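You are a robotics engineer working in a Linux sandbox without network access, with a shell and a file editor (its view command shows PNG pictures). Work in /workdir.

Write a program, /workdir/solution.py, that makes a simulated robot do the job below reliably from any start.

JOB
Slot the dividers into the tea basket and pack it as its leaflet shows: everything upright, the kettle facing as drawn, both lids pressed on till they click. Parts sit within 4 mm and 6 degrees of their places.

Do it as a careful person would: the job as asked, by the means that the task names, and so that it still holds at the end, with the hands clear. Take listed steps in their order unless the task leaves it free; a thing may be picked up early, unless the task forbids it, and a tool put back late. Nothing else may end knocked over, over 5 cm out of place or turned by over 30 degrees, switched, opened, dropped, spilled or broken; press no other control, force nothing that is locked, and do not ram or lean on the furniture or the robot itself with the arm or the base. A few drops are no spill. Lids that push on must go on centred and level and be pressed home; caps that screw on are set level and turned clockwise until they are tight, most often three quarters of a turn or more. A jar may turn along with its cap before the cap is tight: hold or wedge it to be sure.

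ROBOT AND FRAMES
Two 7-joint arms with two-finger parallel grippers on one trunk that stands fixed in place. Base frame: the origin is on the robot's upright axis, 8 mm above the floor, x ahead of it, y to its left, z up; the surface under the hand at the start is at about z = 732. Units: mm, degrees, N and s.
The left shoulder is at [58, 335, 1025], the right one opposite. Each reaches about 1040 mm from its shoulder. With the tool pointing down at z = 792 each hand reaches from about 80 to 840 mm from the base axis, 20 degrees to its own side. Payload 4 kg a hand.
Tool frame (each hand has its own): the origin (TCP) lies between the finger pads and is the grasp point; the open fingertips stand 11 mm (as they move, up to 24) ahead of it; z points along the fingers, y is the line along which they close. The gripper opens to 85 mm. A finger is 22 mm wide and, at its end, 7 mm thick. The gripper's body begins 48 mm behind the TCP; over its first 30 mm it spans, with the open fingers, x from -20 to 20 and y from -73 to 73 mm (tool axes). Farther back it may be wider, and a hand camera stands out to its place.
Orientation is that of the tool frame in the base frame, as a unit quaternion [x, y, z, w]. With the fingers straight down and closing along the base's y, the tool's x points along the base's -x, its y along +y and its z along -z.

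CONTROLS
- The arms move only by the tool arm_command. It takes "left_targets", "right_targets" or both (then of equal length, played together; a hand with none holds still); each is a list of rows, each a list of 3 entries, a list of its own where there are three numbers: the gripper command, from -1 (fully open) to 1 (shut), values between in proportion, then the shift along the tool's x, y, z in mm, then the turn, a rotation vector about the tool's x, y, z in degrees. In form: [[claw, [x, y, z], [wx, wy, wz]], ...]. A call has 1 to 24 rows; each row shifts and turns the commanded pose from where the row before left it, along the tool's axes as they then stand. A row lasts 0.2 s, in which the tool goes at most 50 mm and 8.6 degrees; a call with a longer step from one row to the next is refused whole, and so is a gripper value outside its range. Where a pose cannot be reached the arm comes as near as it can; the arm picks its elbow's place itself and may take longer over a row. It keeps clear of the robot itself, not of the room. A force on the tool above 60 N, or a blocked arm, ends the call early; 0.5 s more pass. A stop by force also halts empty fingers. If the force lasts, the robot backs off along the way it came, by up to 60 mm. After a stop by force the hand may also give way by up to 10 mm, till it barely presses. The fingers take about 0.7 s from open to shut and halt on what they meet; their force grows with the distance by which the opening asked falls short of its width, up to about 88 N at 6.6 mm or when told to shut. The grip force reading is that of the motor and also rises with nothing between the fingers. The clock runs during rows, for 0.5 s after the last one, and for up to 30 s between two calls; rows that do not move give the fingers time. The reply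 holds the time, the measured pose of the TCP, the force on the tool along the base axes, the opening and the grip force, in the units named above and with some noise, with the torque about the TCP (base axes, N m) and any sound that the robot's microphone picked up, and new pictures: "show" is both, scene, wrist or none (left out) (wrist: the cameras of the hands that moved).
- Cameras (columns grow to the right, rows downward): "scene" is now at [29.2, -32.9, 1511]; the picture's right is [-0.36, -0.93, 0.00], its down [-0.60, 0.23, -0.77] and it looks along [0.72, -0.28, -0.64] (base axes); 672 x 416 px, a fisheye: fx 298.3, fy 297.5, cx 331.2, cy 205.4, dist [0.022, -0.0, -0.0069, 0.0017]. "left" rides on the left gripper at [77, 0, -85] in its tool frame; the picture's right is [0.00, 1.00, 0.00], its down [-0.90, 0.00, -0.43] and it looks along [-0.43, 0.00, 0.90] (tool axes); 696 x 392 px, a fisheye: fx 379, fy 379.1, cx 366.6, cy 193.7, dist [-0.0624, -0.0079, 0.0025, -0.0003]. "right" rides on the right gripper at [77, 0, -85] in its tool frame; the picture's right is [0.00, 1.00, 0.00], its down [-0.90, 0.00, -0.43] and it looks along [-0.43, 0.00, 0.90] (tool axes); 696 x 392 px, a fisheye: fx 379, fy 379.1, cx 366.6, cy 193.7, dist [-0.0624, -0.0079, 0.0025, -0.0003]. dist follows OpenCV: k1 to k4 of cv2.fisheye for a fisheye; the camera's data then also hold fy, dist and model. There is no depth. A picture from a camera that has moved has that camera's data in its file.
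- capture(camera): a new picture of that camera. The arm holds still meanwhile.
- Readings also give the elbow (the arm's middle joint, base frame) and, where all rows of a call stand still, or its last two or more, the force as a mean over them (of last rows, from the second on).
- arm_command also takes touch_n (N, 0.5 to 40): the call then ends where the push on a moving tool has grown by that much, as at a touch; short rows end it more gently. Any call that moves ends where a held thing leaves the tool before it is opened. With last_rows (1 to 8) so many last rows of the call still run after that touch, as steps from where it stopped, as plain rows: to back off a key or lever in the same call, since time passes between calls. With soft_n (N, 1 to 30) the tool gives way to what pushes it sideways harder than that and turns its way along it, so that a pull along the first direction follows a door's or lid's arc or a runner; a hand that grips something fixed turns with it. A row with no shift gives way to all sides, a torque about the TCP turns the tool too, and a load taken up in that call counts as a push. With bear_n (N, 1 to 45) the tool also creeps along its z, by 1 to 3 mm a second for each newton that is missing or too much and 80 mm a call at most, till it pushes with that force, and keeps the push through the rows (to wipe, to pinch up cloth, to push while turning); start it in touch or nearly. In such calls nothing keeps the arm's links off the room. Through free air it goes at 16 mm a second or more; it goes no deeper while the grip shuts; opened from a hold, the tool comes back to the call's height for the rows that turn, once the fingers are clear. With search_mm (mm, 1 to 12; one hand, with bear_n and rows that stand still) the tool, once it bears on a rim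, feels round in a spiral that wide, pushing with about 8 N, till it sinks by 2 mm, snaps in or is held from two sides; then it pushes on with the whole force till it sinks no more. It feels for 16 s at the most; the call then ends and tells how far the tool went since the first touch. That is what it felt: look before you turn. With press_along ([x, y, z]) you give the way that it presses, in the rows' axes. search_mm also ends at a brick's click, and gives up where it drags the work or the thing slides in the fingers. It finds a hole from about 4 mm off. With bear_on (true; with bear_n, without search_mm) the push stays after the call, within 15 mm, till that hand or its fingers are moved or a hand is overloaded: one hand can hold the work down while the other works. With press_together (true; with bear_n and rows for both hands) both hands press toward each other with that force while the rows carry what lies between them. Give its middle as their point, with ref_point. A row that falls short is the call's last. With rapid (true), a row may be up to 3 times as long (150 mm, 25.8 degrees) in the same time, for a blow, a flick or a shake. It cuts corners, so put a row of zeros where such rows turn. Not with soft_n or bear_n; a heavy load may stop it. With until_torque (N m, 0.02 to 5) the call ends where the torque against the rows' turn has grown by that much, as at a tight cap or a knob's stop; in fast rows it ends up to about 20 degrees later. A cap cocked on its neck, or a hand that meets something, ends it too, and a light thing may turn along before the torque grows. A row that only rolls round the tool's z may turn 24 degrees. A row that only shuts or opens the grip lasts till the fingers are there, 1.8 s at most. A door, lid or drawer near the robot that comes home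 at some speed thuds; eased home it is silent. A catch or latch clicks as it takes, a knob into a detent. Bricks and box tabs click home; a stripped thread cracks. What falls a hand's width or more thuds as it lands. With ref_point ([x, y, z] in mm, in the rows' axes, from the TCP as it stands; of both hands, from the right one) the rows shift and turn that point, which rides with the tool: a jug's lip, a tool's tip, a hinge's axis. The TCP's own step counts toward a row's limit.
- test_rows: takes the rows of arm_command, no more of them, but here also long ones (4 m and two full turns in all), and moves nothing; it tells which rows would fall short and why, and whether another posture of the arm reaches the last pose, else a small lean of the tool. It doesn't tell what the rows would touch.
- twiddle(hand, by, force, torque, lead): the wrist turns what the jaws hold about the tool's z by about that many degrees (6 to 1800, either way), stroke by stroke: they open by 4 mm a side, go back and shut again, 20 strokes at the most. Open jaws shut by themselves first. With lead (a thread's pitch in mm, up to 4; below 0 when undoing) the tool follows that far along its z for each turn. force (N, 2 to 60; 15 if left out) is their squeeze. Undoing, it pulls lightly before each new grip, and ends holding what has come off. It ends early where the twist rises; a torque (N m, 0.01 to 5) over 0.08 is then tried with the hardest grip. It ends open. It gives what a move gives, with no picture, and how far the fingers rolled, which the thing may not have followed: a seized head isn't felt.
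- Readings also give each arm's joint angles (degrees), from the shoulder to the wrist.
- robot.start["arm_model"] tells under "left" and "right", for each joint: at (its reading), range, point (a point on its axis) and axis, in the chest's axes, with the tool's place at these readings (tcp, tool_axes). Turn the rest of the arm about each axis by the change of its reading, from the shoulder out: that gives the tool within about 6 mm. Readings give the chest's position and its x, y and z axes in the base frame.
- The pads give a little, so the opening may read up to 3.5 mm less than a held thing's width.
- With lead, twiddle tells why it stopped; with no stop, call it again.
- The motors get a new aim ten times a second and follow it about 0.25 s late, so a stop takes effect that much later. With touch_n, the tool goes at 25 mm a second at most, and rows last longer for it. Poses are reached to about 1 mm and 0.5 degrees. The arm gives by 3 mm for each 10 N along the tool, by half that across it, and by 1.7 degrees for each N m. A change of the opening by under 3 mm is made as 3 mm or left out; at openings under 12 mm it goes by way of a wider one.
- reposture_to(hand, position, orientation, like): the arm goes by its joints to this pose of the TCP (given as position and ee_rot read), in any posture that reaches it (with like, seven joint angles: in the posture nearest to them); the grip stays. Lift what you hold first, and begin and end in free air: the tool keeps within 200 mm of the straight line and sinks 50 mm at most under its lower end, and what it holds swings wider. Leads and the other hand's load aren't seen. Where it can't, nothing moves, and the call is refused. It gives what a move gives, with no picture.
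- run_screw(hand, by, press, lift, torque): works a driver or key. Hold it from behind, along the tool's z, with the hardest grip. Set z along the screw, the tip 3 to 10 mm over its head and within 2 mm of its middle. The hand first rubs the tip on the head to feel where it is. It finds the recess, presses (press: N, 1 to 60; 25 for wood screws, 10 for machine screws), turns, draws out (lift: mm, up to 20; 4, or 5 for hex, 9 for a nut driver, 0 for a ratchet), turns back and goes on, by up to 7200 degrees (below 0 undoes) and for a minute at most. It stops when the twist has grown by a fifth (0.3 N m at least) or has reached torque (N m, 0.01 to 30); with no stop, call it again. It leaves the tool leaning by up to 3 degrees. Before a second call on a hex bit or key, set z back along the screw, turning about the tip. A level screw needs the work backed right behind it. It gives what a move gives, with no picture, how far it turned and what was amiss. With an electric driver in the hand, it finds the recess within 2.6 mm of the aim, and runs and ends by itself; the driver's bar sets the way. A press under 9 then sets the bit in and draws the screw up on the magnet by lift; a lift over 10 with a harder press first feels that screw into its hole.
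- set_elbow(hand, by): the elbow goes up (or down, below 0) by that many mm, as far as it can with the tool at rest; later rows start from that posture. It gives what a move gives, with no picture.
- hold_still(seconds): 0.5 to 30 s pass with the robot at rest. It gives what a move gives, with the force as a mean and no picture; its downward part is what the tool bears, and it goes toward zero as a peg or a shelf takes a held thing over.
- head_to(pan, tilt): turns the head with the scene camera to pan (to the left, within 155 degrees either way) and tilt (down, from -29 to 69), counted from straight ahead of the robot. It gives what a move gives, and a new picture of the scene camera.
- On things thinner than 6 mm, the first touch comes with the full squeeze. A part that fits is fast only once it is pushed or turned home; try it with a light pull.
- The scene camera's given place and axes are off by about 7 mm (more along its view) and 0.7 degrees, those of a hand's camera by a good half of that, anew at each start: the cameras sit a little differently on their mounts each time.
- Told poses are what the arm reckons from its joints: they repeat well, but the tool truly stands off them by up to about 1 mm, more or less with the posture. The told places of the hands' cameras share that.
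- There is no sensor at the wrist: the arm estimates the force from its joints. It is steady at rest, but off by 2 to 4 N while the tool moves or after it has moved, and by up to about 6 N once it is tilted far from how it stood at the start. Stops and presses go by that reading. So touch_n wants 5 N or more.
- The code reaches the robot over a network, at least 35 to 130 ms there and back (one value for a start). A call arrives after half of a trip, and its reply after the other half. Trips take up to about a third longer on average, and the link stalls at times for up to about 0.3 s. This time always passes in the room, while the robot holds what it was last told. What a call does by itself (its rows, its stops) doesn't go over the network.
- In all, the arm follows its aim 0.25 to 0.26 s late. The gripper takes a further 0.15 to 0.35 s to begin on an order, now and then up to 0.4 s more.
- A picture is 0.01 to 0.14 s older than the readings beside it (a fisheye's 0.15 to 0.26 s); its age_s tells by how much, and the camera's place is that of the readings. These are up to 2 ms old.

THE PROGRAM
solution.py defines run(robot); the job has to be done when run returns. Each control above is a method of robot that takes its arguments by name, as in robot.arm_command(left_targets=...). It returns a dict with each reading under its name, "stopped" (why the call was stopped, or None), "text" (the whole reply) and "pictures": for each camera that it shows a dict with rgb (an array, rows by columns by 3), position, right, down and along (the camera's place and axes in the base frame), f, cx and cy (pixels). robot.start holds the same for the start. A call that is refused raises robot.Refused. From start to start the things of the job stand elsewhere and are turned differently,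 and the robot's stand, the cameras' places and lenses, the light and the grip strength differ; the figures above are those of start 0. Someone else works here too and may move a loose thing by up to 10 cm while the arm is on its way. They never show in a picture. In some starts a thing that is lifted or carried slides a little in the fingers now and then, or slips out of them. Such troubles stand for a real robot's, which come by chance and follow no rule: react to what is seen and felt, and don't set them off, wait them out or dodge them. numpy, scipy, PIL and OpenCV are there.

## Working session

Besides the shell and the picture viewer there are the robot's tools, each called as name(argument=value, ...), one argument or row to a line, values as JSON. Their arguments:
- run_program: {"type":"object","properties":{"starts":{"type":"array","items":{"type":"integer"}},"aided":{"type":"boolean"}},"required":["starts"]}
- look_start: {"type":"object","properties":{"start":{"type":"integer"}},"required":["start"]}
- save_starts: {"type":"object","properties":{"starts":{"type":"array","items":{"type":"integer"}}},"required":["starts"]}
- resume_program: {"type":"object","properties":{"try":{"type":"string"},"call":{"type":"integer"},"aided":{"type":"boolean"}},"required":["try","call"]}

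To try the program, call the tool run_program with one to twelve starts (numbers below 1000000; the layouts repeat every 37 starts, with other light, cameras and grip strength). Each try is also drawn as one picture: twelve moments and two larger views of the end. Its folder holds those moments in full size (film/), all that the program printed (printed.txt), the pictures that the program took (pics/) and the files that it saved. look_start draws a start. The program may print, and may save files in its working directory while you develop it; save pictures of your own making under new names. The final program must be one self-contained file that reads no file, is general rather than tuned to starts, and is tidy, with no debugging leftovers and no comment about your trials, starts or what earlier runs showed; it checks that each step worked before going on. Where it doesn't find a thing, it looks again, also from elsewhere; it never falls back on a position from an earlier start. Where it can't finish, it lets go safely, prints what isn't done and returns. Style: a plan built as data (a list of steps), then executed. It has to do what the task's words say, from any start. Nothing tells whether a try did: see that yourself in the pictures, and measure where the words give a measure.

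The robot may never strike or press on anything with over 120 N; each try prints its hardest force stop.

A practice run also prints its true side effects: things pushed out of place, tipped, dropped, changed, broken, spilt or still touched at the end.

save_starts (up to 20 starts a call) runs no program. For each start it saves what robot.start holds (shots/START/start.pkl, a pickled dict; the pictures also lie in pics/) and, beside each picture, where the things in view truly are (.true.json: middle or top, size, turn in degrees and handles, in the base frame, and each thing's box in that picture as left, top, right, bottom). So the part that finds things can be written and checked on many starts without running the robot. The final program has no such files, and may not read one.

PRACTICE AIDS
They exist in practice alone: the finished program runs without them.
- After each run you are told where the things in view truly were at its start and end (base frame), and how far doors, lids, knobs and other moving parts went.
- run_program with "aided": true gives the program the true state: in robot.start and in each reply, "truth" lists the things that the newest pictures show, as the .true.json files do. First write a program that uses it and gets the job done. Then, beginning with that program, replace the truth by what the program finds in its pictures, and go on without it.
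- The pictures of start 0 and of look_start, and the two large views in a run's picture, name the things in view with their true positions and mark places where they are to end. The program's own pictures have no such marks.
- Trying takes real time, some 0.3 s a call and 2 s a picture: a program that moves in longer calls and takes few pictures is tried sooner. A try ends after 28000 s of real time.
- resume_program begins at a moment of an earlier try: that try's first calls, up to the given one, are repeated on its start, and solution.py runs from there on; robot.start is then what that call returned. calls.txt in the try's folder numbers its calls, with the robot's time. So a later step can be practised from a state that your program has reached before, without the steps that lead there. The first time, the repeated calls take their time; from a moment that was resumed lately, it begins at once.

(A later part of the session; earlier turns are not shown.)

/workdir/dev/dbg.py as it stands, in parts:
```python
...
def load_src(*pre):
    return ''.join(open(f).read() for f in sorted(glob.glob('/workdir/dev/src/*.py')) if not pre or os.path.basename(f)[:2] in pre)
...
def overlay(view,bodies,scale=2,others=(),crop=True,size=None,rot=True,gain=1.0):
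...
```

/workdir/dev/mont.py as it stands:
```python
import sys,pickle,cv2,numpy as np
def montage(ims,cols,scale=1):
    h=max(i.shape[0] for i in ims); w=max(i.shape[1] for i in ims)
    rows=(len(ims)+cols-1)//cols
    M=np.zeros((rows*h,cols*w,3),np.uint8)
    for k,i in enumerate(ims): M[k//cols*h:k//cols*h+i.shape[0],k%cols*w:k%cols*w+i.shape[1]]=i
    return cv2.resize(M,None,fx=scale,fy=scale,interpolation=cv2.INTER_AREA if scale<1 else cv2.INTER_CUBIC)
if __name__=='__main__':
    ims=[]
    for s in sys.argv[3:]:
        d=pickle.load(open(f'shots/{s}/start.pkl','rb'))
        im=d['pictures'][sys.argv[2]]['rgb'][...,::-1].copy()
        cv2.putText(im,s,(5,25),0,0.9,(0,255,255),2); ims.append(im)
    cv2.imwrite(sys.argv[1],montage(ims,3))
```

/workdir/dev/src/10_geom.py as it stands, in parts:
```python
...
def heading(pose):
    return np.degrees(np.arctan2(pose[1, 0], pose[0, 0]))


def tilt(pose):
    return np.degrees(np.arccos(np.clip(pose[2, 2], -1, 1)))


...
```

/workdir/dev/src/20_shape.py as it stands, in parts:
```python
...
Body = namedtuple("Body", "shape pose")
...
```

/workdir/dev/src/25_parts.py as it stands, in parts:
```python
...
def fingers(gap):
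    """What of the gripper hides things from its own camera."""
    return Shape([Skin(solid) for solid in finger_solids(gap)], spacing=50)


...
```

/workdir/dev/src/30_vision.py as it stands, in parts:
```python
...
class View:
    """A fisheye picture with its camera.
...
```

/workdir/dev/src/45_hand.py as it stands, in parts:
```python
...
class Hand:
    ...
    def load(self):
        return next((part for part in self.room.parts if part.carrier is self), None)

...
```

```bash
cd /workdir/dev; cat src/30_vision.py
```

```text
# ---------------------------------------------------------------- pictures

Edges = namedtuple("Edges", "points pixels slopes normals gains weights tints")


class View:
    """A fisheye picture with its camera.

    mount is that camera's error, as far as it is known; screens are bodies that stood before it.
    """

    def __init__(self, picture, mount, screens=()):
        self.told = shift(*picture["position"])
        axes = np.column_stack([picture["right"], picture["down"], picture["along"]])
        self.told[:3, :3] = Rotation.from_matrix(axes).as_matrix()
        self.mount, self.screens = mount, list(screens)
        self.focal = np.array([picture["f"], picture["fy"]])
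        self.centre = np.array([picture["cx"], picture["cy"]])
        self.lens = np.r_[picture["dist"][::-1], 1]
        self.rgb = cv2.GaussianBlur(picture["rgb"].astype(np.float32), (0, 0), 0.8)
        self.slopes = [cv2.Scharr(self.rgb, cv2.CV_32F, dx, 1 - dx) / 32 for dx in (1, 0)]
        self.grain = max(np.median(np.linalg.norm(self.slopes[0], axis=2)), 0.5)
        self.responses, self.known = {}, None

    @property
    def pose(self):
        return self.told @ self.mount

    def project(self, points):
        pose = self.pose
        local = (points - pose[:3, 3]) @ pose[:3, :3]
        radius = np.hypot(local[..., 0], local[..., 1]) + 1e-9
        angle = np.minimum(np.arctan2(radius, local[..., 2]), 1.5)
        scale = angle * np.polyval(self.lens, angle ** 2) / radius
        return self.centre + self.focal * local[..., :2] * scale[..., None]

    def covers(self, pixels, border=3):
        size = np.array(self.rgb.shape[1::-1])
        inside = ((pixels > border) & (pixels < size - 1 - border)).all(-1)
        return inside & (np.linalg.norm((pixels - self.centre) / self.focal, axis=-1) < 0.93)

    def sees(self, points, others):
        """Which points lie in the picture with none of the others in front of them."""
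        seen = self.covers(self.project(points))
        eye = self.pose[:3, 3]
        sights = unit(points - eye)
        for other in others:
            to_middle = middle(other) - eye
            off_line = to_middle @ to_middle - (sights @ to_middle) ** 2
            near = np.flatnonzero(seen & (off_line < (other.shape.radius + 3) ** 2))
            if len(near):
                back = inv(other.pose)
                seen[near] = ~other.shape.hides(apply(back, points[near]), apply(back, eye), 1.5)
        return seen

    def edges_of(self, body, others=(), most=1000):
        """The body's visible edge samples, with normals that point out of it."""
        shape, pose = body.shape, body.pose
        index, outline = shape.showing(apply(inv(pose), self.pose[:3, 3]))
        stride = len(index) // most + 1
        index, outline = index[::stride], outline[::stride]
        points = apply(pose, shape.points[index])
        seen = self.sees(points, others)
        index, outline, points = index[seen], outline[seen], points[seen]
        pixels, *moved = self.project(points + 0.1 * np.eye(4, 3, -1)[:, None])
        slopes = (np.stack(moved, 2) - pixels[..., None]) / 0.1
        way = (slopes @ (shape.ways[index] @ pose[:3, :3].T)[..., None])[..., 0]
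        normals = unit(way[:, ::-1] * [1, -1])
        gains = (normals[:, None] @ slopes)[:, 0]
        outward = np.sign(np.sum(gains * ((shape.left[index] + shape.right[index]) @ pose[:3, :3].T), 1))[:, None]
        weights = stride * shape.lengths[index, 0] * np.linalg.norm(way, axis=1) / np.where(outline, 6, 12)
        return Edges(points, pixels, slopes, normals * outward, gains * outward, weights,
                     shape.tints[index] * outline[:, None])

    def contrast(self, dx, dy, nx, ny, tints):
        """The colour's slope along a normal, and how much that looks like the edge of a thing with this tint."""
        change = nx * dx + ny * dy
        across = np.sqrt(dot(change, change)) + 1e-6
        aligned = (across ** 2 / (dot(dx, dx) + dot(dy, dy) + 1e-6)) ** 4
        tinted = np.clip(1 - 5 * dot(change, tints) / across, 0.3, 1)
        return across, np.clip((across - 1.5 * self.grain) / (across + 2.5 * self.grain), 0, 1) * aligned * tinted

    def peaks(self, edges, reach, count=5):
        """Offsets and strengths of the picture's edges across each sample."""
        steps = np.arange(-np.ceil(reach) - 1, np.ceil(reach) + 1.1, 0.75)
        line = edges.pixels[:, None] + steps[:, None] * edges.normals[:, None]
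        across, strength = self.contrast(*(sample(slope, line) for slope in self.slopes),
                                         *edges.normals.T.astype(np.float32)[..., None, None], edges.tints[:, None])
        before, here, after = across[:, :-2], across[:, 1:-1], across[:, 2:]
        strength = strength[:, 1:-1] * ((here > before) & (here >= after) & self.covers(line[:, 1:-1], 2))
        offset = steps[1:-1] + 0.375 * np.clip((after - before) / (2 * here - before - after + 1e-6), -1, 1)
        best = np.argsort(-strength + 1e-3 * np.abs(offset), 1)[:, :count]
        return np.take_along_axis(offset, best, 1), np.take_along_axis(strength, best, 1)

    def response(self, tint):
        """For 16 normals, half-size maps of clean edges nearby that suit the tint."""
        if tint not in self.responses:
            dx, dy = (slope[::2, ::2].copy() for slope in self.slopes)
            maps = [self.contrast(dx, dy, float(np.cos(a)), float(np.sin(a)), np.float32(tint))[1]
                    for a in np.arange(16) * np.pi / 8]
            maps = np.array([cv2.GaussianBlur(cv2.dilate(m, None), (0, 0), 0.7) for m in maps])
            crossing = np.maximum(np.roll(maps, 4, 0), np.roll(maps, -4, 0))
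            self.responses[tint] = (100 * (maps - 0.4 * crossing)).astype(np.int8)
        return self.responses[tint]

    def blot_out(self, bodies):
        """Mark the half-size pixels that these bodies and the screens account for."""
        grid = 2 * np.indices(self.rgb[::2, ::2, 0].shape)[::-1].transpose(1, 2, 0)
        known = np.uint8(~self.covers(grid))
        for body in [*self.screens, *bodies]:
            for cloud in body.shape.clouds.values():
                outline = cv2.convexHull(np.int32(self.project(apply(body.pose, cloud)) / 2 + 0.5))
                cv2.fillConvexPoly(known, outline, 1)
        self.known = cv2.dilate(known, None, iterations=2) > 0


def dot(a, b):
    return np.einsum("...i,...i", a, b)


def sample(image, pixels):
    return cv2.remap(image, pixels.astype(np.float32), None, cv2.INTER_LINEAR)


# ---------------------------------------------------------------- fitting

Clues = namedtuple("Clues", "jacobian offsets strengths weights scales")


def scan(body, views, reach):
    """Shift a body level by up to reach to where edges not yet accounted for match it best: score and pose."""
    steps = np.arange(-reach, reach + 1, 4, dtype=np.float32)
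    shifts = np.stack(np.meshgrid(steps, steps)).reshape(2, -1)
    total, weight = np.zeros(shifts.shape[1]), 20
    for view in views:
        if not view.covers(view.project(middle(body)), -30):
            continue
        edges = view.edges_of(body, most=70)
        pixels = edges.pixels[..., None].astype(np.float32) + edges.slopes[..., :2].astype(np.float32) @ shifts
        rows, columns = view.known.shape
        x, y = (np.clip((pixels[:, i] / 2 + 0.5).astype(np.int32), 0, n - 1) for i, n in enumerate((columns, rows)))
        at = y * columns + x
        way = np.int32(np.round(np.arctan2(*edges.normals.T[::-1]) * 8 / np.pi)) % 16
        found = np.empty(at.shape, np.int8)
        for tint in set(map(tuple, edges.tints)):
            these = (edges.tints == tint).all(1)
            found[these] = view.response(tint).take(at[these] + way[these, None] * rows * columns)
        total += edges.weights @ np.where(view.known.take(at), 0.15, found / 100)
        weight += edges.weights.sum()
    return total.max() / weight, shift(*shifts[:, total.argmax()]) @ body.pose


def gather(body, view, reach, others):
    """Edges near a body's outline, and how the outline moves with the body and with the camera."""
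    edges = view.edges_of(body, others)
    points, gains = edges.points, edges.gains
    if len(points) < 3:
        return None
    scales = np.linalg.norm(gains, axis=1)
    offsets, strengths = view.peaks(edges, max(reach * np.median(scales), 3))
    axes, eye = view.pose[:3, :3], view.pose[:3, 3]
    jacobian = np.hstack([gains, np.radians(np.cross(points - middle(body), gains)),
                          -gains @ axes, -np.radians(np.cross(points - eye, gains)) @ axes])
    return Clues(jacobian, offsets, strengths, edges.weights, scales)


def joined(clues):
    clues = [c for c in clues if c is not None]
    return Clues(*(np.concatenate(column) for column in zip(*clues))) if clues else None


def agreement(clues, changes, blur):
    """For each change of the unknowns: how well each sample meets an edge, and how far off that is."""
    width = np.hypot(blur * clues.scales, 0.8).astype(np.float32)
    misses = clues.offsets.astype(np.float32) - (changes @ clues.jacobian.T).astype(np.float32)[..., None]
    merits = clues.strengths.astype(np.float32) * np.exp(-0.5 * (misses / width[:, None]) ** 2)
    best = merits.argmax(2)[..., None]
    return np.take_along_axis(merits, best, 2)[..., 0], np.take_along_axis(misses, best, 2)[..., 0], width


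def solve(clues, spread, reach, tries, known):
    """The change of the unknowns that lays the outlines on edges.

    spread is each unknown's likely size, and known the change that it has had already.
    """
    changes = np.random.default_rng(0).normal(size=(tries, len(spread))) * spread * 0.7
    changes[0] = 0
    for blur in np.geomspace(reach / 3, min(reach / 3, 0.15), 5):
        for _ in range(2):
            merits, misses, width = agreement(clues, changes, blur)
            pull = (merits * clues.weights / width ** 2)[:, None] * clues.jacobian.T
            gram = pull @ clues.jacobian + np.diag(spread ** -2.0)
            push = pull @ misses[..., None] - ((changes + known) / spread ** 2)[..., None]
            changes = changes + np.linalg.solve(gram, push)[..., 0]
        merit = agreement(clues, changes, blur)[0] @ clues.weights - 0.5 * np.sum(((changes + known) / spread) ** 2, 1)
        changes = changes[np.argsort(-merit)[:max(len(changes) // 2, 1)]]
    return changes[0]


def match(body, views, others=()):
    """The share of the body's visible outline that lies on edges."""
    clues = joined(gather(body, view, 1.5, [*view.screens, *others]) for view in views)
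    if clues is None:
        return 0.0
    return agreement(clues, np.zeros((1, 12)), 0.3)[0][0] @ clues.weights / (clues.weights.sum() + 3)


def fit(body, views, spread, others=(), axes=np.eye(4), reaches=(8, 3, 1.5)):
    """Fit a body to pictures; returns its match and pose.

    spread holds the likely shifts and turns along and about the axes.
    """
    free = np.flatnonzero(spread)
    basis = np.kron(np.eye(2), axes[:3, :3])[:, free]
    spread, known, tries = np.array(spread, float)[free], np.zeros(len(free)), 24
    for reach in reaches:
        clues = joined(gather(body, view, reach, [*view.screens, *others]) for view in views)
        if clues is None:
            break
        clues = clues._replace(jacobian=clues.jacobian[:, :6] @ basis)
        change = solve(clues, spread, reach, tries if reach > 2 else 1, known)
        known, tries = known + change, max(tries // 4, 1)
        body = Body(body.shape, nudged(body.pose, basis @ change, middle(body)))
    return match(body, views, others), body.pose


def calibrate(mount, body, views, others):
    """Correct a hand camera's mount, which the views share, by a body that they show and by the pads.

    Returns the body's pose.
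    """
    spread, known = np.array([12, 12, 8, 1e-3, 1e-3, 2, 4, 4, 4, 0.5, 0.5, 0.5]), np.zeros(12)
    only_camera = np.repeat([0, 1], 6)
    for reach, tries, shown in ((12, 48, ()), (4, 6, ()), (14, 32, views), (6, 8, views), (3, 1, views), (1.5, 1, views)):
        own = joined(gather(Body(pads(view.gap), view.screens[0].pose), view, reach, ()) for view in views)
        clues = joined([own._replace(jacobian=own.jacobian * only_camera),
                        *(gather(body, view, reach, [*view.screens, *others]) for view in shown)])
        change = solve(clues, spread, reach, tries, known)
        known += change
        body = Body(body.shape, nudged(body.pose, change[:6], middle(body)))
        mount[:] = mount @ shift(*change[6:9]) @ turn(*change[9:])
    return body.pose
```

```bash
cd /workdir/dev; cat src/40_arm.py src/42_room.py src/45_hand.py
```

```text
# ---------------------------------------------------------------- kinematics

class Arm:
    """One arm's kinematics, for batches of postures."""

    def __init__(self, model, chest):
        self.zero = np.array(model["at"])
        self.limits = np.array(model["range"])
        self.axes = unit(np.array(model["axis"]) @ chest[:3, :3].T)
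        self.points = apply(chest, np.array(model["point"]))
        tool = shift(*model["tcp"])
        tool[:3, :3] = Rotation.from_matrix(np.transpose(model["tool_axes"])).as_matrix()
        self.tool = chest @ tool
        self.cross = np.array([np.cross(np.eye(3), axis) for axis in self.axes])
        tool, points, axes = (a[0] for a in self.forward(np.zeros((1, 7))))
        self.signs = np.sign(axes[np.arange(7), [2, 1, 2, 1, 2, 1, 2]])
        self.upright = tool[:3, :3]
        self.shoulder = points[1]
        self.upper, self.fore, self.hand = np.diff([*points[1::2, 2], tool[2, 3]])

    def forward(self, angles):
        """The tool's pose, and a point and the direction of each joint's axis."""
        change = np.radians(angles - self.zero)[..., None, None]
        turns = np.eye(3) + np.sin(change) * self.cross + (1 - np.cos(change)) * (self.cross @ self.cross)
        pose = np.tile(np.eye(4), (len(angles), 1, 1))
        points, axes = np.empty((2, len(angles), 7, 3))
        for j, (point, axis) in enumerate(zip(self.points, self.axes)):
            points[:, j] = pose[:, :3, :3] @ point + pose[:, :3, 3]
            axes[:, j] = pose[:, :3, :3] @ axis
            pose[:, :3, :3] = pose[:, :3, :3] @ turns[:, j]
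            pose[:, :3, 3] = points[:, j] - pose[:, :3, :3] @ point
        return pose @ self.tool, points, axes

    def approach(self, angles, goal, rounds=2):
        """Postures that reach the goal by the least joint motion, and their misses."""
        for _ in range(rounds):
            tool, points, axes = self.forward(angles)
            error = np.hstack([(goal[:3, 3] - tool[:, :3, 3]) / 500,
                               np.radians(rotation_vector(goal @ inv(tool)))])
            jacobian = np.concatenate([np.cross(axes, tool[:, None, :3, 3] - points) / 500, axes], 2)
            gram = jacobian.transpose(0, 2, 1) @ jacobian + 1e-4 * np.eye(6)
            step = (jacobian @ np.linalg.solve(gram, error[..., None]))[..., 0]
            angles = angles + np.degrees(np.clip(step, -0.5, 0.5))
        return angles, 500 * np.linalg.norm(error, axis=1)

    def postures(self, goal, swivels=(0, -12, 12, -25, 25, -40, 40)):
        """Postures for a pose, with the elbow swung by these angles from its highest place."""
        reach = goal[:3, 3] - self.hand * goal[:3, 2] - self.shoulder
        length = np.linalg.norm(reach)
        if not abs(self.upper - self.fore) < length < self.upper + self.fore:
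            return np.empty((0, 7))
        along = reach / length
        side = unit(np.cross([0, 0, 1], along))
        swivel = np.radians(swivels)[:, None]
        out = np.cos(swivel) * np.cross(along, side) + np.sin(swivel) * side
        ahead = (self.upper ** 2 - self.fore ** 2 + length ** 2) / (2 * length)
        upper = unit(ahead * along + np.sqrt(self.upper ** 2 - ahead ** 2) * out)
        fore = unit(reach - self.upper * upper)
        hinge = np.cross(out, along)
        shoulder = euler(np.stack([np.cross(hinge, upper), hinge, upper], 2))
        elbow = np.degrees(np.arccos(np.sum(upper * fore, 1)))[:, None]
        wrist = euler(np.stack([np.cross(hinge, fore), hinge, fore], 1) @ goal[:3, :3] @ self.upright.T)
        angles = np.hstack([shoulder, elbow, wrist])
        flipped = angles * [1, 1, 1, 1, 1, -1, 1] + [0, 0, 0, 0, 180, 0, 180]
        angles = np.where(np.abs(angles[:, 4:5]) > 100, flipped, angles) * self.signs
        angles, miss = self.approach((angles + 180) % 360 - 180, goal, 5)
        return angles[miss < 2]

    def skeleton(self, angles):
        """Points along the arm from the elbow to the gripper."""
        tool, points, _ = self.forward(angles)
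        elbow, wrist, tip = points[:, 3], points[:, 5], tool[:, :3, 3]
        return np.stack([elbow, (elbow + wrist) / 2, wrist, (2 * wrist + tip) / 3, (wrist + 2 * tip) / 3], 1)

    def slack(self, angles):
        """Degrees that remain before the tightest joint enters its margin."""
        margin = np.array([15, 10, 20, 4, 20, 4, 14])
        room = np.minimum(angles - self.limits[:, 0], self.limits[:, 1] - angles) - margin
        return np.minimum(room.min(-1), angles[..., 3] - 16)


def euler(matrices):
    """Z-Y-Z angles, the middle one positive."""
    m = matrices
    return np.degrees(np.stack([np.arctan2(m[:, 1, 2], m[:, 0, 2]), np.arccos(np.clip(m[:, 2, 2], -1, 1)),
                                np.arctan2(m[:, 2, 1], -m[:, 2, 0])], 1))


# ---------------------------------------------------------------- the room

FAR = 25.0


class Part:
    """A thing in the room. It rides with its carrier, if it has one."""

    def __init__(self, kind, pose, carrier=None):
        self.kind, self.shape = kind, kind.shape
        self.set(pose, carrier)

    def set(self, pose, carrier=None):
        self.carrier = carrier
        self.local = pose if carrier is None else inv(carrier.pose) @ pose

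    @property
    def pose(self):
        return self.local if self.carrier is None else self.carrier.pose @ self.local


class Room:
    """What is known to be where."""

    def __init__(self):
        self.parts, self.hands = [Part(TRUNK, np.eye(4))], []

    def add(self, kind, pose, carrier=None):
        self.parts.append(Part(kind, pose, carrier))
        return self.parts[-1]

    def of(self, *kinds):
        return [part for part in self.parts if any(part.kind is kind for kind in kinds)]

    def screening(self, *left_out):
        """The things that may hide others."""
        left_out = [*left_out, *self.of(*SUPPORTS, WALL, TRUNK)]
        return [part for part in self.parts if part not in left_out]

    def ground(self, point):
        """The height of the surface under a point."""
        below = [part for part in self.of(*SUPPORTS)
                 if (np.abs(apply(inv(part.pose), point)[:2]) < part.shape.corners.max(0)[:2]).all()]
        return max(heights(part)[1] for part in below)

    def gaps(self, points, left_out=()):
        """The distance of a set of points from each thing, up to FAR."""
        gaps, low, high = np.full(len(self.parts), FAR), points.min(0), points.max(0)
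        for i, part in enumerate(self.parts):
            corners = apply(part.pose, part.shape.corners)
            start, end = corners.min(0) - FAR, corners.max(0) + FAR
            if part not in left_out and (start < high).all() and (end > low).all():
                near = points[points[:, 2] < end[2]]
                near = near[((near > start) & (near < end)).all(1)]
                gaps[i] = part.shape.distance(apply(inv(part.pose), near)).min(initial=FAR)
        return gaps

    def arm_room(self, hand, angles):
        """How far each posture keeps the arm off the wall, the leaflet, the trunk and the other arm."""
        points = hand.arm.skeleton(angles)
        other = next(other for other in self.hands if other is not hand)
        room = np.linalg.norm(points[:, :, None] - other.skeleton, axis=3).min((1, 2)) - 170
        for part in self.of(WALL, LEAFLET, TRUNK):
            distances = part.shape.distance(apply(inv(part.pose), points[:, :4]))
            room = np.minimum(room, (distances - [90, 60, 68, 50]).min(1))
        return room


# ---------------------------------------------------------------- motion

class Hand:
    """One arm with its gripper and camera: moves it and reads it."""

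    def __init__(self, robot, name, room):
        start = robot.start
        chest = shift(*start["chest position"])
        chest[:3, :3] = np.transpose(start["chest axes"])
        self.robot, self.name, self.room = robot, name, room
        self.side = 1 if name == "left" else -1
        self.arm = Arm(start["arm_model"][name], chest)
        self.home = shift(350, 335 * self.side, 1080) @ DOWN
        self.mount, self.claw, self.parked, self.heard = np.eye(4), -1.0, False, ""
        self.read(start)
        room.hands.append(self)

    def read(self, reply):
        self.pose = shift(*reply[self.name + "_position"])
        self.pose[:3, :3] = Rotation.from_quat(reply[self.name + "_ee_rot"]).as_matrix()
        self.angles = np.array(reply[self.name + "_joint angles"])
        self.skeleton = self.arm.skeleton(self.angles[None])[0]
        self.gap = float(np.clip(reply[self.name + "_finger_gap"], 0, 85.4))
        self.force = np.array(reply[self.name + "_wrist_force"])
        self.heard += reply["text"]
        return reply

    @property
    def load(self):
        return next((part for part in self.room.parts if part.carrier is self), None)

    def rows(self, rows, **options):
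        return self.read(self.robot.arm_command(**{self.name + "_targets": rows}, **options))["stopped"]

    def rest(self, count=1, **options):
        return self.rows([[self.claw, [0, 0, 0], [0, 0, 0]]] * count, **options)

    def set_gap(self, gap):
        self.claw = float(np.clip(1 - gap / 42.5, -1, 1))
        self.rest()

    def look(self):
        self.rest()
        view = View(self.robot.capture(camera=self.name)["pictures"][self.name], self.mount,
                    [Body(fingers(round(self.gap)), self.pose)])
        view.gap = self.gap
        return view

    def play(self, path, **options):
        """Go through closely spaced poses; returns why the arm stopped early, if it did."""
        for first in range(0, len(path), 24):
            poses = np.array([self.pose, *path[first:first + 24]])
            steps = inv(poses[:-1]) @ poses[1:]
            stopped = self.rows([[self.claw, step[:3, 3].tolist(), rotation_vector(step).tolist()] for step in steps],
                                **options)
            if stopped:
                return stopped
        return None

    def margin(self, angles):
        """Above zero where a posture keeps off the joints' ends, the room and the other arm."""
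        return np.minimum(self.arm.slack(angles), self.room.arm_room(self, angles) / 3)

    def strain(self, pose):
        """How awkward a pose is for the arm; infinite if it can't be taken."""
        postures = self.arm.postures(pose)
        margins = self.margin(postures) if len(postures) else []
        return min((12 / (margin + 2) + rank / 3 for rank, margin in enumerate(margins) if margin > 0), default=np.inf)

    def trace(self, angles, path):
        """How each posture would follow the path: all postures on the way, and how far it gets."""
        track, going = [], np.ones(len(angles), bool)
        reached = np.zeros(len(angles), int)
        least = np.minimum(self.margin(angles), 1) - 1
        for pose in path:
            moved, miss = self.arm.approach(angles, pose, 3)
            going &= (miss < 3) & (np.abs(moved - angles).max(1) < 28) & (self.margin(moved) >= least)
            if not going.any():
                break
            reached += going
            angles = moved
            track.append(angles)
        return track, reached

    def legs(self, path):
        """Split a path into legs, each begun in a posture that can follow it; None if that can't be done."""
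        angles, pose, legs = self.angles, self.pose, []
        while len(path):
            others = self.arm.postures(pose)
            others = others[(np.abs(others - angles).max(1) < 100) & (self.margin(others) > 0)]
            starts = np.vstack([angles, others])
            track, reached = self.trace(starts, path)
            best = int(np.argmax(reached))
            count = reached[best]
            if count == 0 or len(legs) > 3:
                return None
            legs.append((starts[best] if best else None, path[:count]))
            angles, pose, path = track[count - 1][best], path[count - 1], path[count:]
        return legs

    def swing_elbow(self, angles):
        quaternion = Rotation.from_matrix(self.pose[:3, :3]).as_quat()
        try:
            self.read(self.robot.reposture_to(hand=self.name, position=self.pose[:3, 3].tolist(),
                                              orientation=quaternion.tolist(), like=angles.tolist()))
        except self.robot.Refused as refusal:
            raise Trouble(f"the {self.name} elbow can't be swung clear") from refusal

    def way_to(self, goal):
        """Legs of the lowest clear way to a pose, or None."""
        cloud, load = gripper(round(self.gap)).cloud, self.load
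        if load:
            cloud = np.vstack([cloud, apply(load.local, load.shape.cloud)])

        def gaps(poses):
            return self.room.gaps(swept(poses, cloud), [load])

        def path(stops, step, angle, spin):
            ends = zip(stops, stops[1:], (0, spin, 0) if len(stops) > 2 else (spin,))
            return np.vstack([between(a, b, step, angle, s) for a, b, s in ends])

        wanted = np.minimum(np.minimum(gaps([self.pose]), gaps([goal])), 20) - 2
        roll = self.angles[6] - self.arm.signs[6] * yaw_between(self.pose, goal)
        spins = sorted((0, 1, -1), key=lambda spin: abs(roll - self.arm.signs[6] * 360 * spin))[:2]
        level = max(self.pose[2, 3], goal[2, 3])
        routes = [[self.pose, goal]] + [[self.pose, at_height(self.pose, z), at_height(goal, z), goal]
                                        for z in level + np.array([0, 30, 60, 100, 150, 220])]
        for spin, stops in itertools.product(spins, routes):
            if (gaps(path(stops, 20, 8, spin)) >= wanted).all():
                legs = self.legs(path(stops, 42, 7.5, spin))
                if legs:
                    return legs
        return None

    def go(self, goal, precise=True):
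        """Travel to a pose, with the other arm out of the way."""
        for other in self.room.hands:
            if other is not self and not other.parked:
                other.park()
        self.parked = False
        self.travel(goal)
        if precise:
            self.settle(goal)

    def travel(self, goal):
        legs = self.way_to(goal)
        if not legs and difference(self.pose, self.home)[0] > 20 and difference(goal, self.home)[0] > 20:
            self.travel(self.home)
            legs = self.way_to(goal)
        if not legs:
            raise Trouble(f"the {self.name} hand finds no clear way")
        for posture, path in legs:
            if posture is not None:
                self.swing_elbow(posture)
            stopped = self.play(path)
            if stopped:
                raise Trouble(f"the {self.name} hand was stopped: {stopped}")

    def look_at(self, point, distance, yaw, pitch=22):
        """A picture of a point; the hand leans toward its shoulder if it can't get there otherwise."""
        hinge = unit(np.cross([0, 0, 1], self.arm.shoulder - point))
        for lean, farther in itertools.product((0, 12, 24, 36), (0, 50)):
            pose = (shift(*point) @ turn(*lean * hinge) @ turn(z=yaw) @ turn(y=180 - pitch)
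                    @ shift(z=-distance - farther) @ inv(CAMERA))
            if self.strain(pose) < 4 and self.room.gaps(apply(pose, gripper(round(self.gap)).cloud)).min() > 20:
                self.go(pose, precise=False)
                return self.look()
        return None

    def park(self):
        self.travel(self.home)
        self.parked = True

    def settle(self, goal):
        """Make up for what a move has left."""
        for _ in range(2):
            distance, angle = difference(self.pose, goal)
            if distance > 0.6 or angle > 0.3:
                self.play(between(self.pose, goal))

    def slide(self, goal, touch=None):
        """Move straight to a pose nearby; returns why the hand stopped short, if it did."""
        step = max(difference(self.pose, goal)[0] / 23, 4 if touch else 20)
        return self.play(between(self.pose, goal, step, 4), **({"touch_n": touch} if touch else {}))
```

```bash
cd /workdir/dev; cat src/50_survey.py x_log.py x_survey.py dbg.py m.py build.sh; cat ../runs/009_start7/printed.txt; ls ../runs/009_start7
```

```text
# ---------------------------------------------------------------- finding things

LEVEL = (4, 4, 0, 0, 0, 4)
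LOOSE = (4, 4, 4, 6, 6, 6)

# Where each hand looks, in the board's frame (x to the robot's right, y away from it), and from which side.
SURVEY = [("left", -100, -130, 0), ("left", -340, -60, 0), ("left", -310, 40, 70),
          ("right", 120, -140, 0), ("right", 330, -150, 0), ("right", 300, 80, 0),
          ("right", 460, 90, -20), ("right", 450, -20, -80)]


def spaced(low, high, step):
    """The middles of equal stretches, none longer than step, that fill a range."""
    ends = np.linspace(low, high, int(np.ceil((high - low) / step)) + 1)
    return (ends[1:] + ends[:-1]) / 2


def search(shape, poses, views, reach, spread, others=(), reaches=(8, 3, 1.5), keep=3):
    """The best fits of a shape that start within reach of one of the poses, as (match, pose)."""
    starts = []
    for _, pose in sorted((scan(Body(shape, pose), views, reach) for pose in poses), key=lambda found: -found[0]):
        if all(np.any(np.array(difference(pose, start)) > (12, 20)) for start in starts):
            starts.append(pose)
        if len(starts) == keep:
            break
    return sorted((fit(Body(shape, pose), views, spread, others, reaches=reaches) for pose in starts),
                  key=lambda found: -found[0])


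class Surveyor:
    """Fills the room with what the cameras show."""

    def __init__(self, robot, room):
        self.robot, self.room = robot, room
        self.hands = {hand.name: hand for hand in room.hands}
        self.basket = self.board = None

    def overview(self):
        """The basket and the furniture, roughly, from the head's camera."""
        for pan, tilt_down in ((0, 55), (-15, 50), (15, 60)):
            view = View(self.robot.head_to(pan=pan, tilt=tilt_down)["pictures"]["scene"], np.eye(4))
            view.blot_out([])
            poses = [shift(x, y, 745) @ turn(z=yaw) for x in spaced(350, 850, 100) for y in spaced(-300, 300, 100)
                     for yaw in range(-180, 0, 6)]
            score, basket = search(BASKET.shape, poses, [view], 52, (5, 5, 8, 0, 0, 3), reaches=(12, 6, 3))[0]
            if score > 0.33:
                break
        else:
            raise Trouble("the basket is not to be seen")
        self.basket = self.room.add(BASKET, basket)
        self.room.add(BASKET_FLOOR, basket, self.basket)
        view.blot_out([self.basket])

        def best(kind, poses, reach, spread):
            return search(kind.shape, poses, [view], reach, spread, [self.basket], (12, 6, 3))[0][1]

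        board = best(BOARD, [shift(x, y, 0) @ shift(*basket[:3, 3]) @ turn(z=yaw) for x in (-100, 0, 100)
                             for y in (-100, 0, 100) for yaw in range(-130, -50, 2)], 52, (5, 5, 0, 0, 0, 1))
        self.board = self.room.add(BOARD, board)
        self.room.add(TABLE, board, self.board)
        view.blot_out([self.basket, self.board])
        self.room.add(WALL, best(WALL, [board @ shift(x) @ turn(z=yaw) for x in spaced(520, 720, 40)
                                        for yaw in range(-6, 7, 2)], 20, (4, 4, 0, 0, 0, 1)), self.board)
        self.room.add(LEAFLET, best(LEAFLET, [board @ shift(x, y, -10) @ turn(z=yaw) for x in spaced(0, 320, 80)
                                              for y in (220, 300) for yaw in range(-12, 13, 3)],
                                    40, (5, 5, 0, 0, 0, 2)), self.board)

    def calibrate(self, hand):
        """Find a hand camera's error by looking at the basket from three sides."""
        views = [hand.look_at(middle(self.basket), 280, yaw * hand.side) for yaw in (180, 90, 10)]
        views = [view for view in views if view]
        self.basket.set(self.seek_basket(views[-1:], 30, range(-4, 5, 2)))
        self.basket.set(calibrate(hand.mount, self.basket, views, ()))
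        return views

    def seek_basket(self, views, reach, yaws):
        for view in views:
            view.blot_out([])
        offsets = spaced(-reach, reach, 60)
        poses = [shift(x, y) @ self.basket.pose @ turn(z=yaw) for x in offsets for y in offsets for yaw in yaws]
        return search(BASKET.shape, poses, views, 32, (4, 4, 0, 0, 0, 2))[0][1]

    def survey(self, name):
        hand, views = self.hands[name], []
        for x, y, yaw in (spot[1:] for spot in SURVEY if spot[0] == name):
            views.append(hand.look_at(apply(self.board.pose, np.array([x, y, 30])), 330,
                                      yaw + heading(self.board.pose) + 90))
        return [view for view in views if view]

    def get_bearings(self):
        for hand in self.hands.values():
            hand.park()
        self.overview()
        rough = self.basket.pose
        views = self.calibrate(self.hands["left"])
        self.board.set(self.basket.pose @ inv(rough) @ self.board.pose)
        views += self.survey("left") + self.calibrate(self.hands["right"]) + self.survey("right")
        return views




import pickle, time
LOG=[]
_look=Hand.look
_vinit=View.__init__
def vinit(self,picture,mount,screens=()):
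    _vinit(self,picture,mount,screens); self.picture=picture
View.__init__=vinit
def look(self):
    v=_look(self); v.index=len(LOG); LOG.append(dict(hand=self.name,picture=v.picture,tool=self.pose,gap=self.gap,mount=self.mount.copy())); return v
Hand.look=look
def ps(p): return '(%.1f %.1f %.1f y%.1f t%.1f)'%(*p[:3,3],heading(p),tilt(p))
def run(robot):
    t=time.time()
    room=Room(); H=[Hand(robot,n,room) for n in ('left','right')]
    S=Surveyor(robot,room); scene=[]
    h=robot.head_to
    class Rb:
        def head_to(s,**k):
            r=h(**k); scene.append(r); return r
    S.robot=Rb()
    try: views=S.get_bearings()
    except Trouble as e: print('TROUBLE',e); views=[]
    truth={}
    for r in (robot.start,*scene):
        for k in r.get('truth',[]): truth[k['name'],tuple(k['centre'])]=k
    pickle.dump(dict(log=LOG,scene=[r['pictures']['scene'] for r in scene],truth=list(truth.values()),parts=[(p.kind.name,p.pose) for p in room.parts],mounts={h.name:h.mount for h in H}),open('log.pkl','wb'))
    print(len(views),ps(S.basket.pose),[round(match(S.basket,[v]),2) for v in views[:3]+views[6:9]],round(time.time()-t))
import pickle,time,glob,sys,os,json
def load_src(*pre):
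    return ''.join(open(f).read() for f in sorted(glob.glob('/workdir/dev/src/*.py')) if not pre or os.path.basename(f)[:2] in pre)
sys.path.insert(0,'/workdir/dev')
from mont import montage
import numpy as np,cv2
np.set_printoptions(linewidth=200,suppress=True,precision=2)
def overlay(view,bodies,scale=2,others=(),crop=True,size=None,rot=True,gain=1.0):
    im=view.raw[...,::-1].copy() if hasattr(view,'raw') else view.rgb[...,::-1].astype(np.uint8)
    P=[view.edges_of(b,[o for o in others if o is not b])[1] for b in bodies]
    A=np.vstack(P)
    if crop and len(A):
        c=(A.min(0)+A.max(0))/2; r=(A.max(0)-A.min(0)).max()/2+12
        size=size or 400; scale=size/(2*r); o=c-r; W=H=size
    else: o=np.zeros(2); W,H=int(im.shape[1]*scale),int(im.shape[0]*scale)
    M=np.array([[scale,0,-o[0]*scale],[0,scale,-o[1]*scale]])
    out=cv2.convertScaleAbs(cv2.warpAffine(im,M,(W,H),flags=cv2.INTER_CUBIC),alpha=gain)
    for k,p in enumerate(P):
        for u in (p-o)*scale: cv2.circle(out,(int(u[0]*8),int(u[1]*8)),7,[(0,0,255),(0,255,0),(0,255,255),(255,0,255)][k%4],-1,cv2.LINE_AA,3)
    return out[::-1,::-1].copy() if rot else out
import sys,cv2,numpy as np
sys.path.insert(0,'/workdir/dev')
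from mont import montage
# m.py out cols scale rot files...
out,cols,scale,rot=sys.argv[1],int(sys.argv[2]),float(sys.argv[3]),int(sys.argv[4])
ims=[]
for f in sys.argv[5:]:
    im=cv2.imread(f)
    if rot: im=im[::-1,::-1].copy()
    cv2.putText(im,f.split('/')[-1][:-4],(5,18),0,0.6,(0,255,255),1); ims.append(im)
cv2.imwrite(out,montage(ims,cols,scale))
#!/bin/bash
cd /workdir/dev; cat src/*.py "$@" > ../solution.py; python -m py_compile ../solution.py && wc -l ../solution.py
14 (550.3 12.5 749.6 y-90.0 t0.0) [np.float64(0.69), np.float64(0.6), np.float64(0.61), np.float64(0.84), np.float64(0.84), np.float64(0.83)] 57
calls.txt
film
film.png
log.pkl
pics
printed.txt
solution.py
```

View /workdir/start0/pics/000_scene.png

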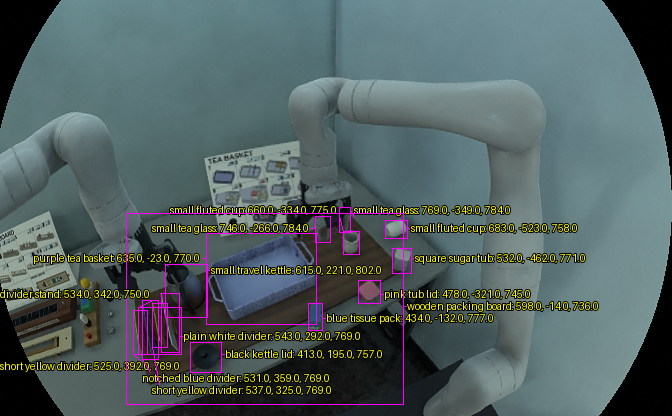

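```bash
cd /workdir/dev; cat > t1.py <<'EOF'
from dbg import *
exec(load_src())
def ps(p): return '(%.1f %.1f %.1f y%.1f t%.1f)'%(*p[:3,3],heading(p),tilt(p))
KINDS={k.name:k for k in globals().values() if isinstance(k,Kind)}
def mkviews(D):
    V=[]
    for e in D['log']:
        v=View(e['picture'],D['mounts'][e['hand']],[Body(fingers(round(e['gap'])),e['tool'])]); v.gap=e['gap']; v.raw=e['picture']['rgb']; V.append(v)
    return V
D=pickle.load(open(sys.argv[1],'rb'))
for t in D['truth']: print({k:t[k] for k in t if k not in('box',)})
for n,p in D['parts']: print(n,ps(p))
V=mkviews(D)
B=[Body(KINDS[n].shape,p) for n,p in D['parts'] if n in('basket','board','wall','leaflet')]
ims=[overlay(v,B,1,crop=False) for v in V]
sv=View(D['scene'][-1],np.eye(4)); sv.raw=D['scene'][-1]['rgb']
ims.append(cv2.resize(overlay(sv,B,1,crop=False,rot=False),(696,392)))
cv2.imwrite('/workdir/v/a.png',montage(ims,3,0.9))
EOF
python t1.py ../runs/009_start7/log.pkl
```

```text
{'name': 'purple tea basket', 'centre': [550.0, 13.0, 779.0], 'size': [336.0, 200.0, 56.0], 'yaw': -90.0, 'tilt': 0, 'foot_top_z': [750.0, 807.0]}
{'name': 'short yellow divider', 'centre': [515.0, 441.0, 778.0], 'size': [141.0, 3.0, 44.0], 'yaw': 0.0, 'tilt': 0, 'foot_top_z': [756.0, 800.0]}
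{'name': 'notched blue divider', 'centre': [515.0, 407.0, 778.0], 'size': [193.0, 3.0, 44.0], 'yaw': 0.0, 'tilt': 0, 'foot_top_z': [756.0, 800.0]}
{'name': 'short yellow divider', 'centre': [515.0, 373.0, 778.0], 'size': [141.0, 3.0, 44.0], 'yaw': 0.0, 'tilt': 0, 'foot_top_z': [756.0, 800.0]}
{'name': 'plain white divider', 'centre': [515.0, 339.0, 778.0], 'size': [193.0, 3.0, 44.0], 'yaw': 0.0, 'tilt': 0, 'foot_top_z': [756.0, 800.0]}
{'name': 'small travel kettle', 'centre': [574.0, 256.0, 811.0], 'size': [102.0, 160.0, 121.0], 'yaw': -90.0, 'tilt': 0, 'foot_top_z': [750.0, 871.0], 'handles': [[504.0, 256.0, 820.0]]}
{'name': 'small tea glass', 'centre': [625.0, -227.0, 793.0], 'size': [56.0, 56.0, 84.0], 'yaw': 90.0, 'tilt': 0, 'foot_top_z': [750.0, 835.0]}
{'name': 'small fluted cup', 'centre': [525.0, -227.0, 783.0], 'size': [56.0, 56.0, 66.0], 'yaw': 90.0, 'tilt': 0, 'foot_top_z': [750.0, 816.0]}
{'name': 'small tea glass', 'centre': [621.0, -306.0, 793.0], 'size': [56.0, 56.0, 84.0], 'yaw': -155.0, 'tilt': 0, 'foot_top_z': [750.0, 835.0]}
{'name': 'small fluted cup', 'centre': [568.0, -399.0, 783.0], 'size': [56.0, 56.0, 66.0], 'yaw': -178.0, 'tilt': 0, 'foot_top_z': [750.0, 816.0]}
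{'name': 'square sugar tub', 'centre': [449.0, -237.0, 780.0], 'size': [49.0, 49.0, 60.0], 'yaw': 104.0, 'tilt': 0, 'foot_top_z': [750.0, 810.0]}
{'name': 'blue tissue pack', 'centre': [389.0, -153.0, 790.0], 'size': [52.0, 28.0, 80.0], 'yaw': -132.0, 'tilt': 0, 'foot_top_z': [750.0, 830.0]}
{'name': 'black kettle lid', 'centre': [365.0, 247.0, 766.0], 'size': [77.0, 77.0, 32.0], 'yaw': -62.0, 'tilt': 0, 'foot_top_z': [750.0, 782.0]}
{'name': 'pink tub lid', 'centre': [392.0, -391.0, 757.0], 'size': [56.0, 56.0, 13.0], 'yaw': -45.0, 'tilt': 0, 'foot_top_z': [750.0, 763.0]}
{'name': 'wooden packing board', 'centre': [515.0, 28.0, 745.0], 'size': [860.0, 320.0, 10.0], 'yaw': -90.0, 'tilt': 0, 'foot_top_z': [740.0, 750.0]}
{'name': 'divider stand', 'centre': [515.0, 390.0, 759.0], 'size': [126.0, 80.0, 18.0], 'yaw': -90.0, 'tilt': 0, 'foot_top_z': [750.0, 768.0]}
robot's trunk (0.0 0.0 0.0 y0.0 t0.0)
basket (550.3 12.5 749.6 y-90.0 t0.0)
basket floor (550.3 12.5 749.6 y-90.0 t0.0)
board (515.2 30.6 750.3 y-90.2 t0.0)
table (515.2 30.6 750.3 y-90.2 t0.0)
wall (490.3 -608.1 750.3 y-95.1 t0.0)
leaflet (789.1 -134.5 740.3 y-90.9 t0.0)
```

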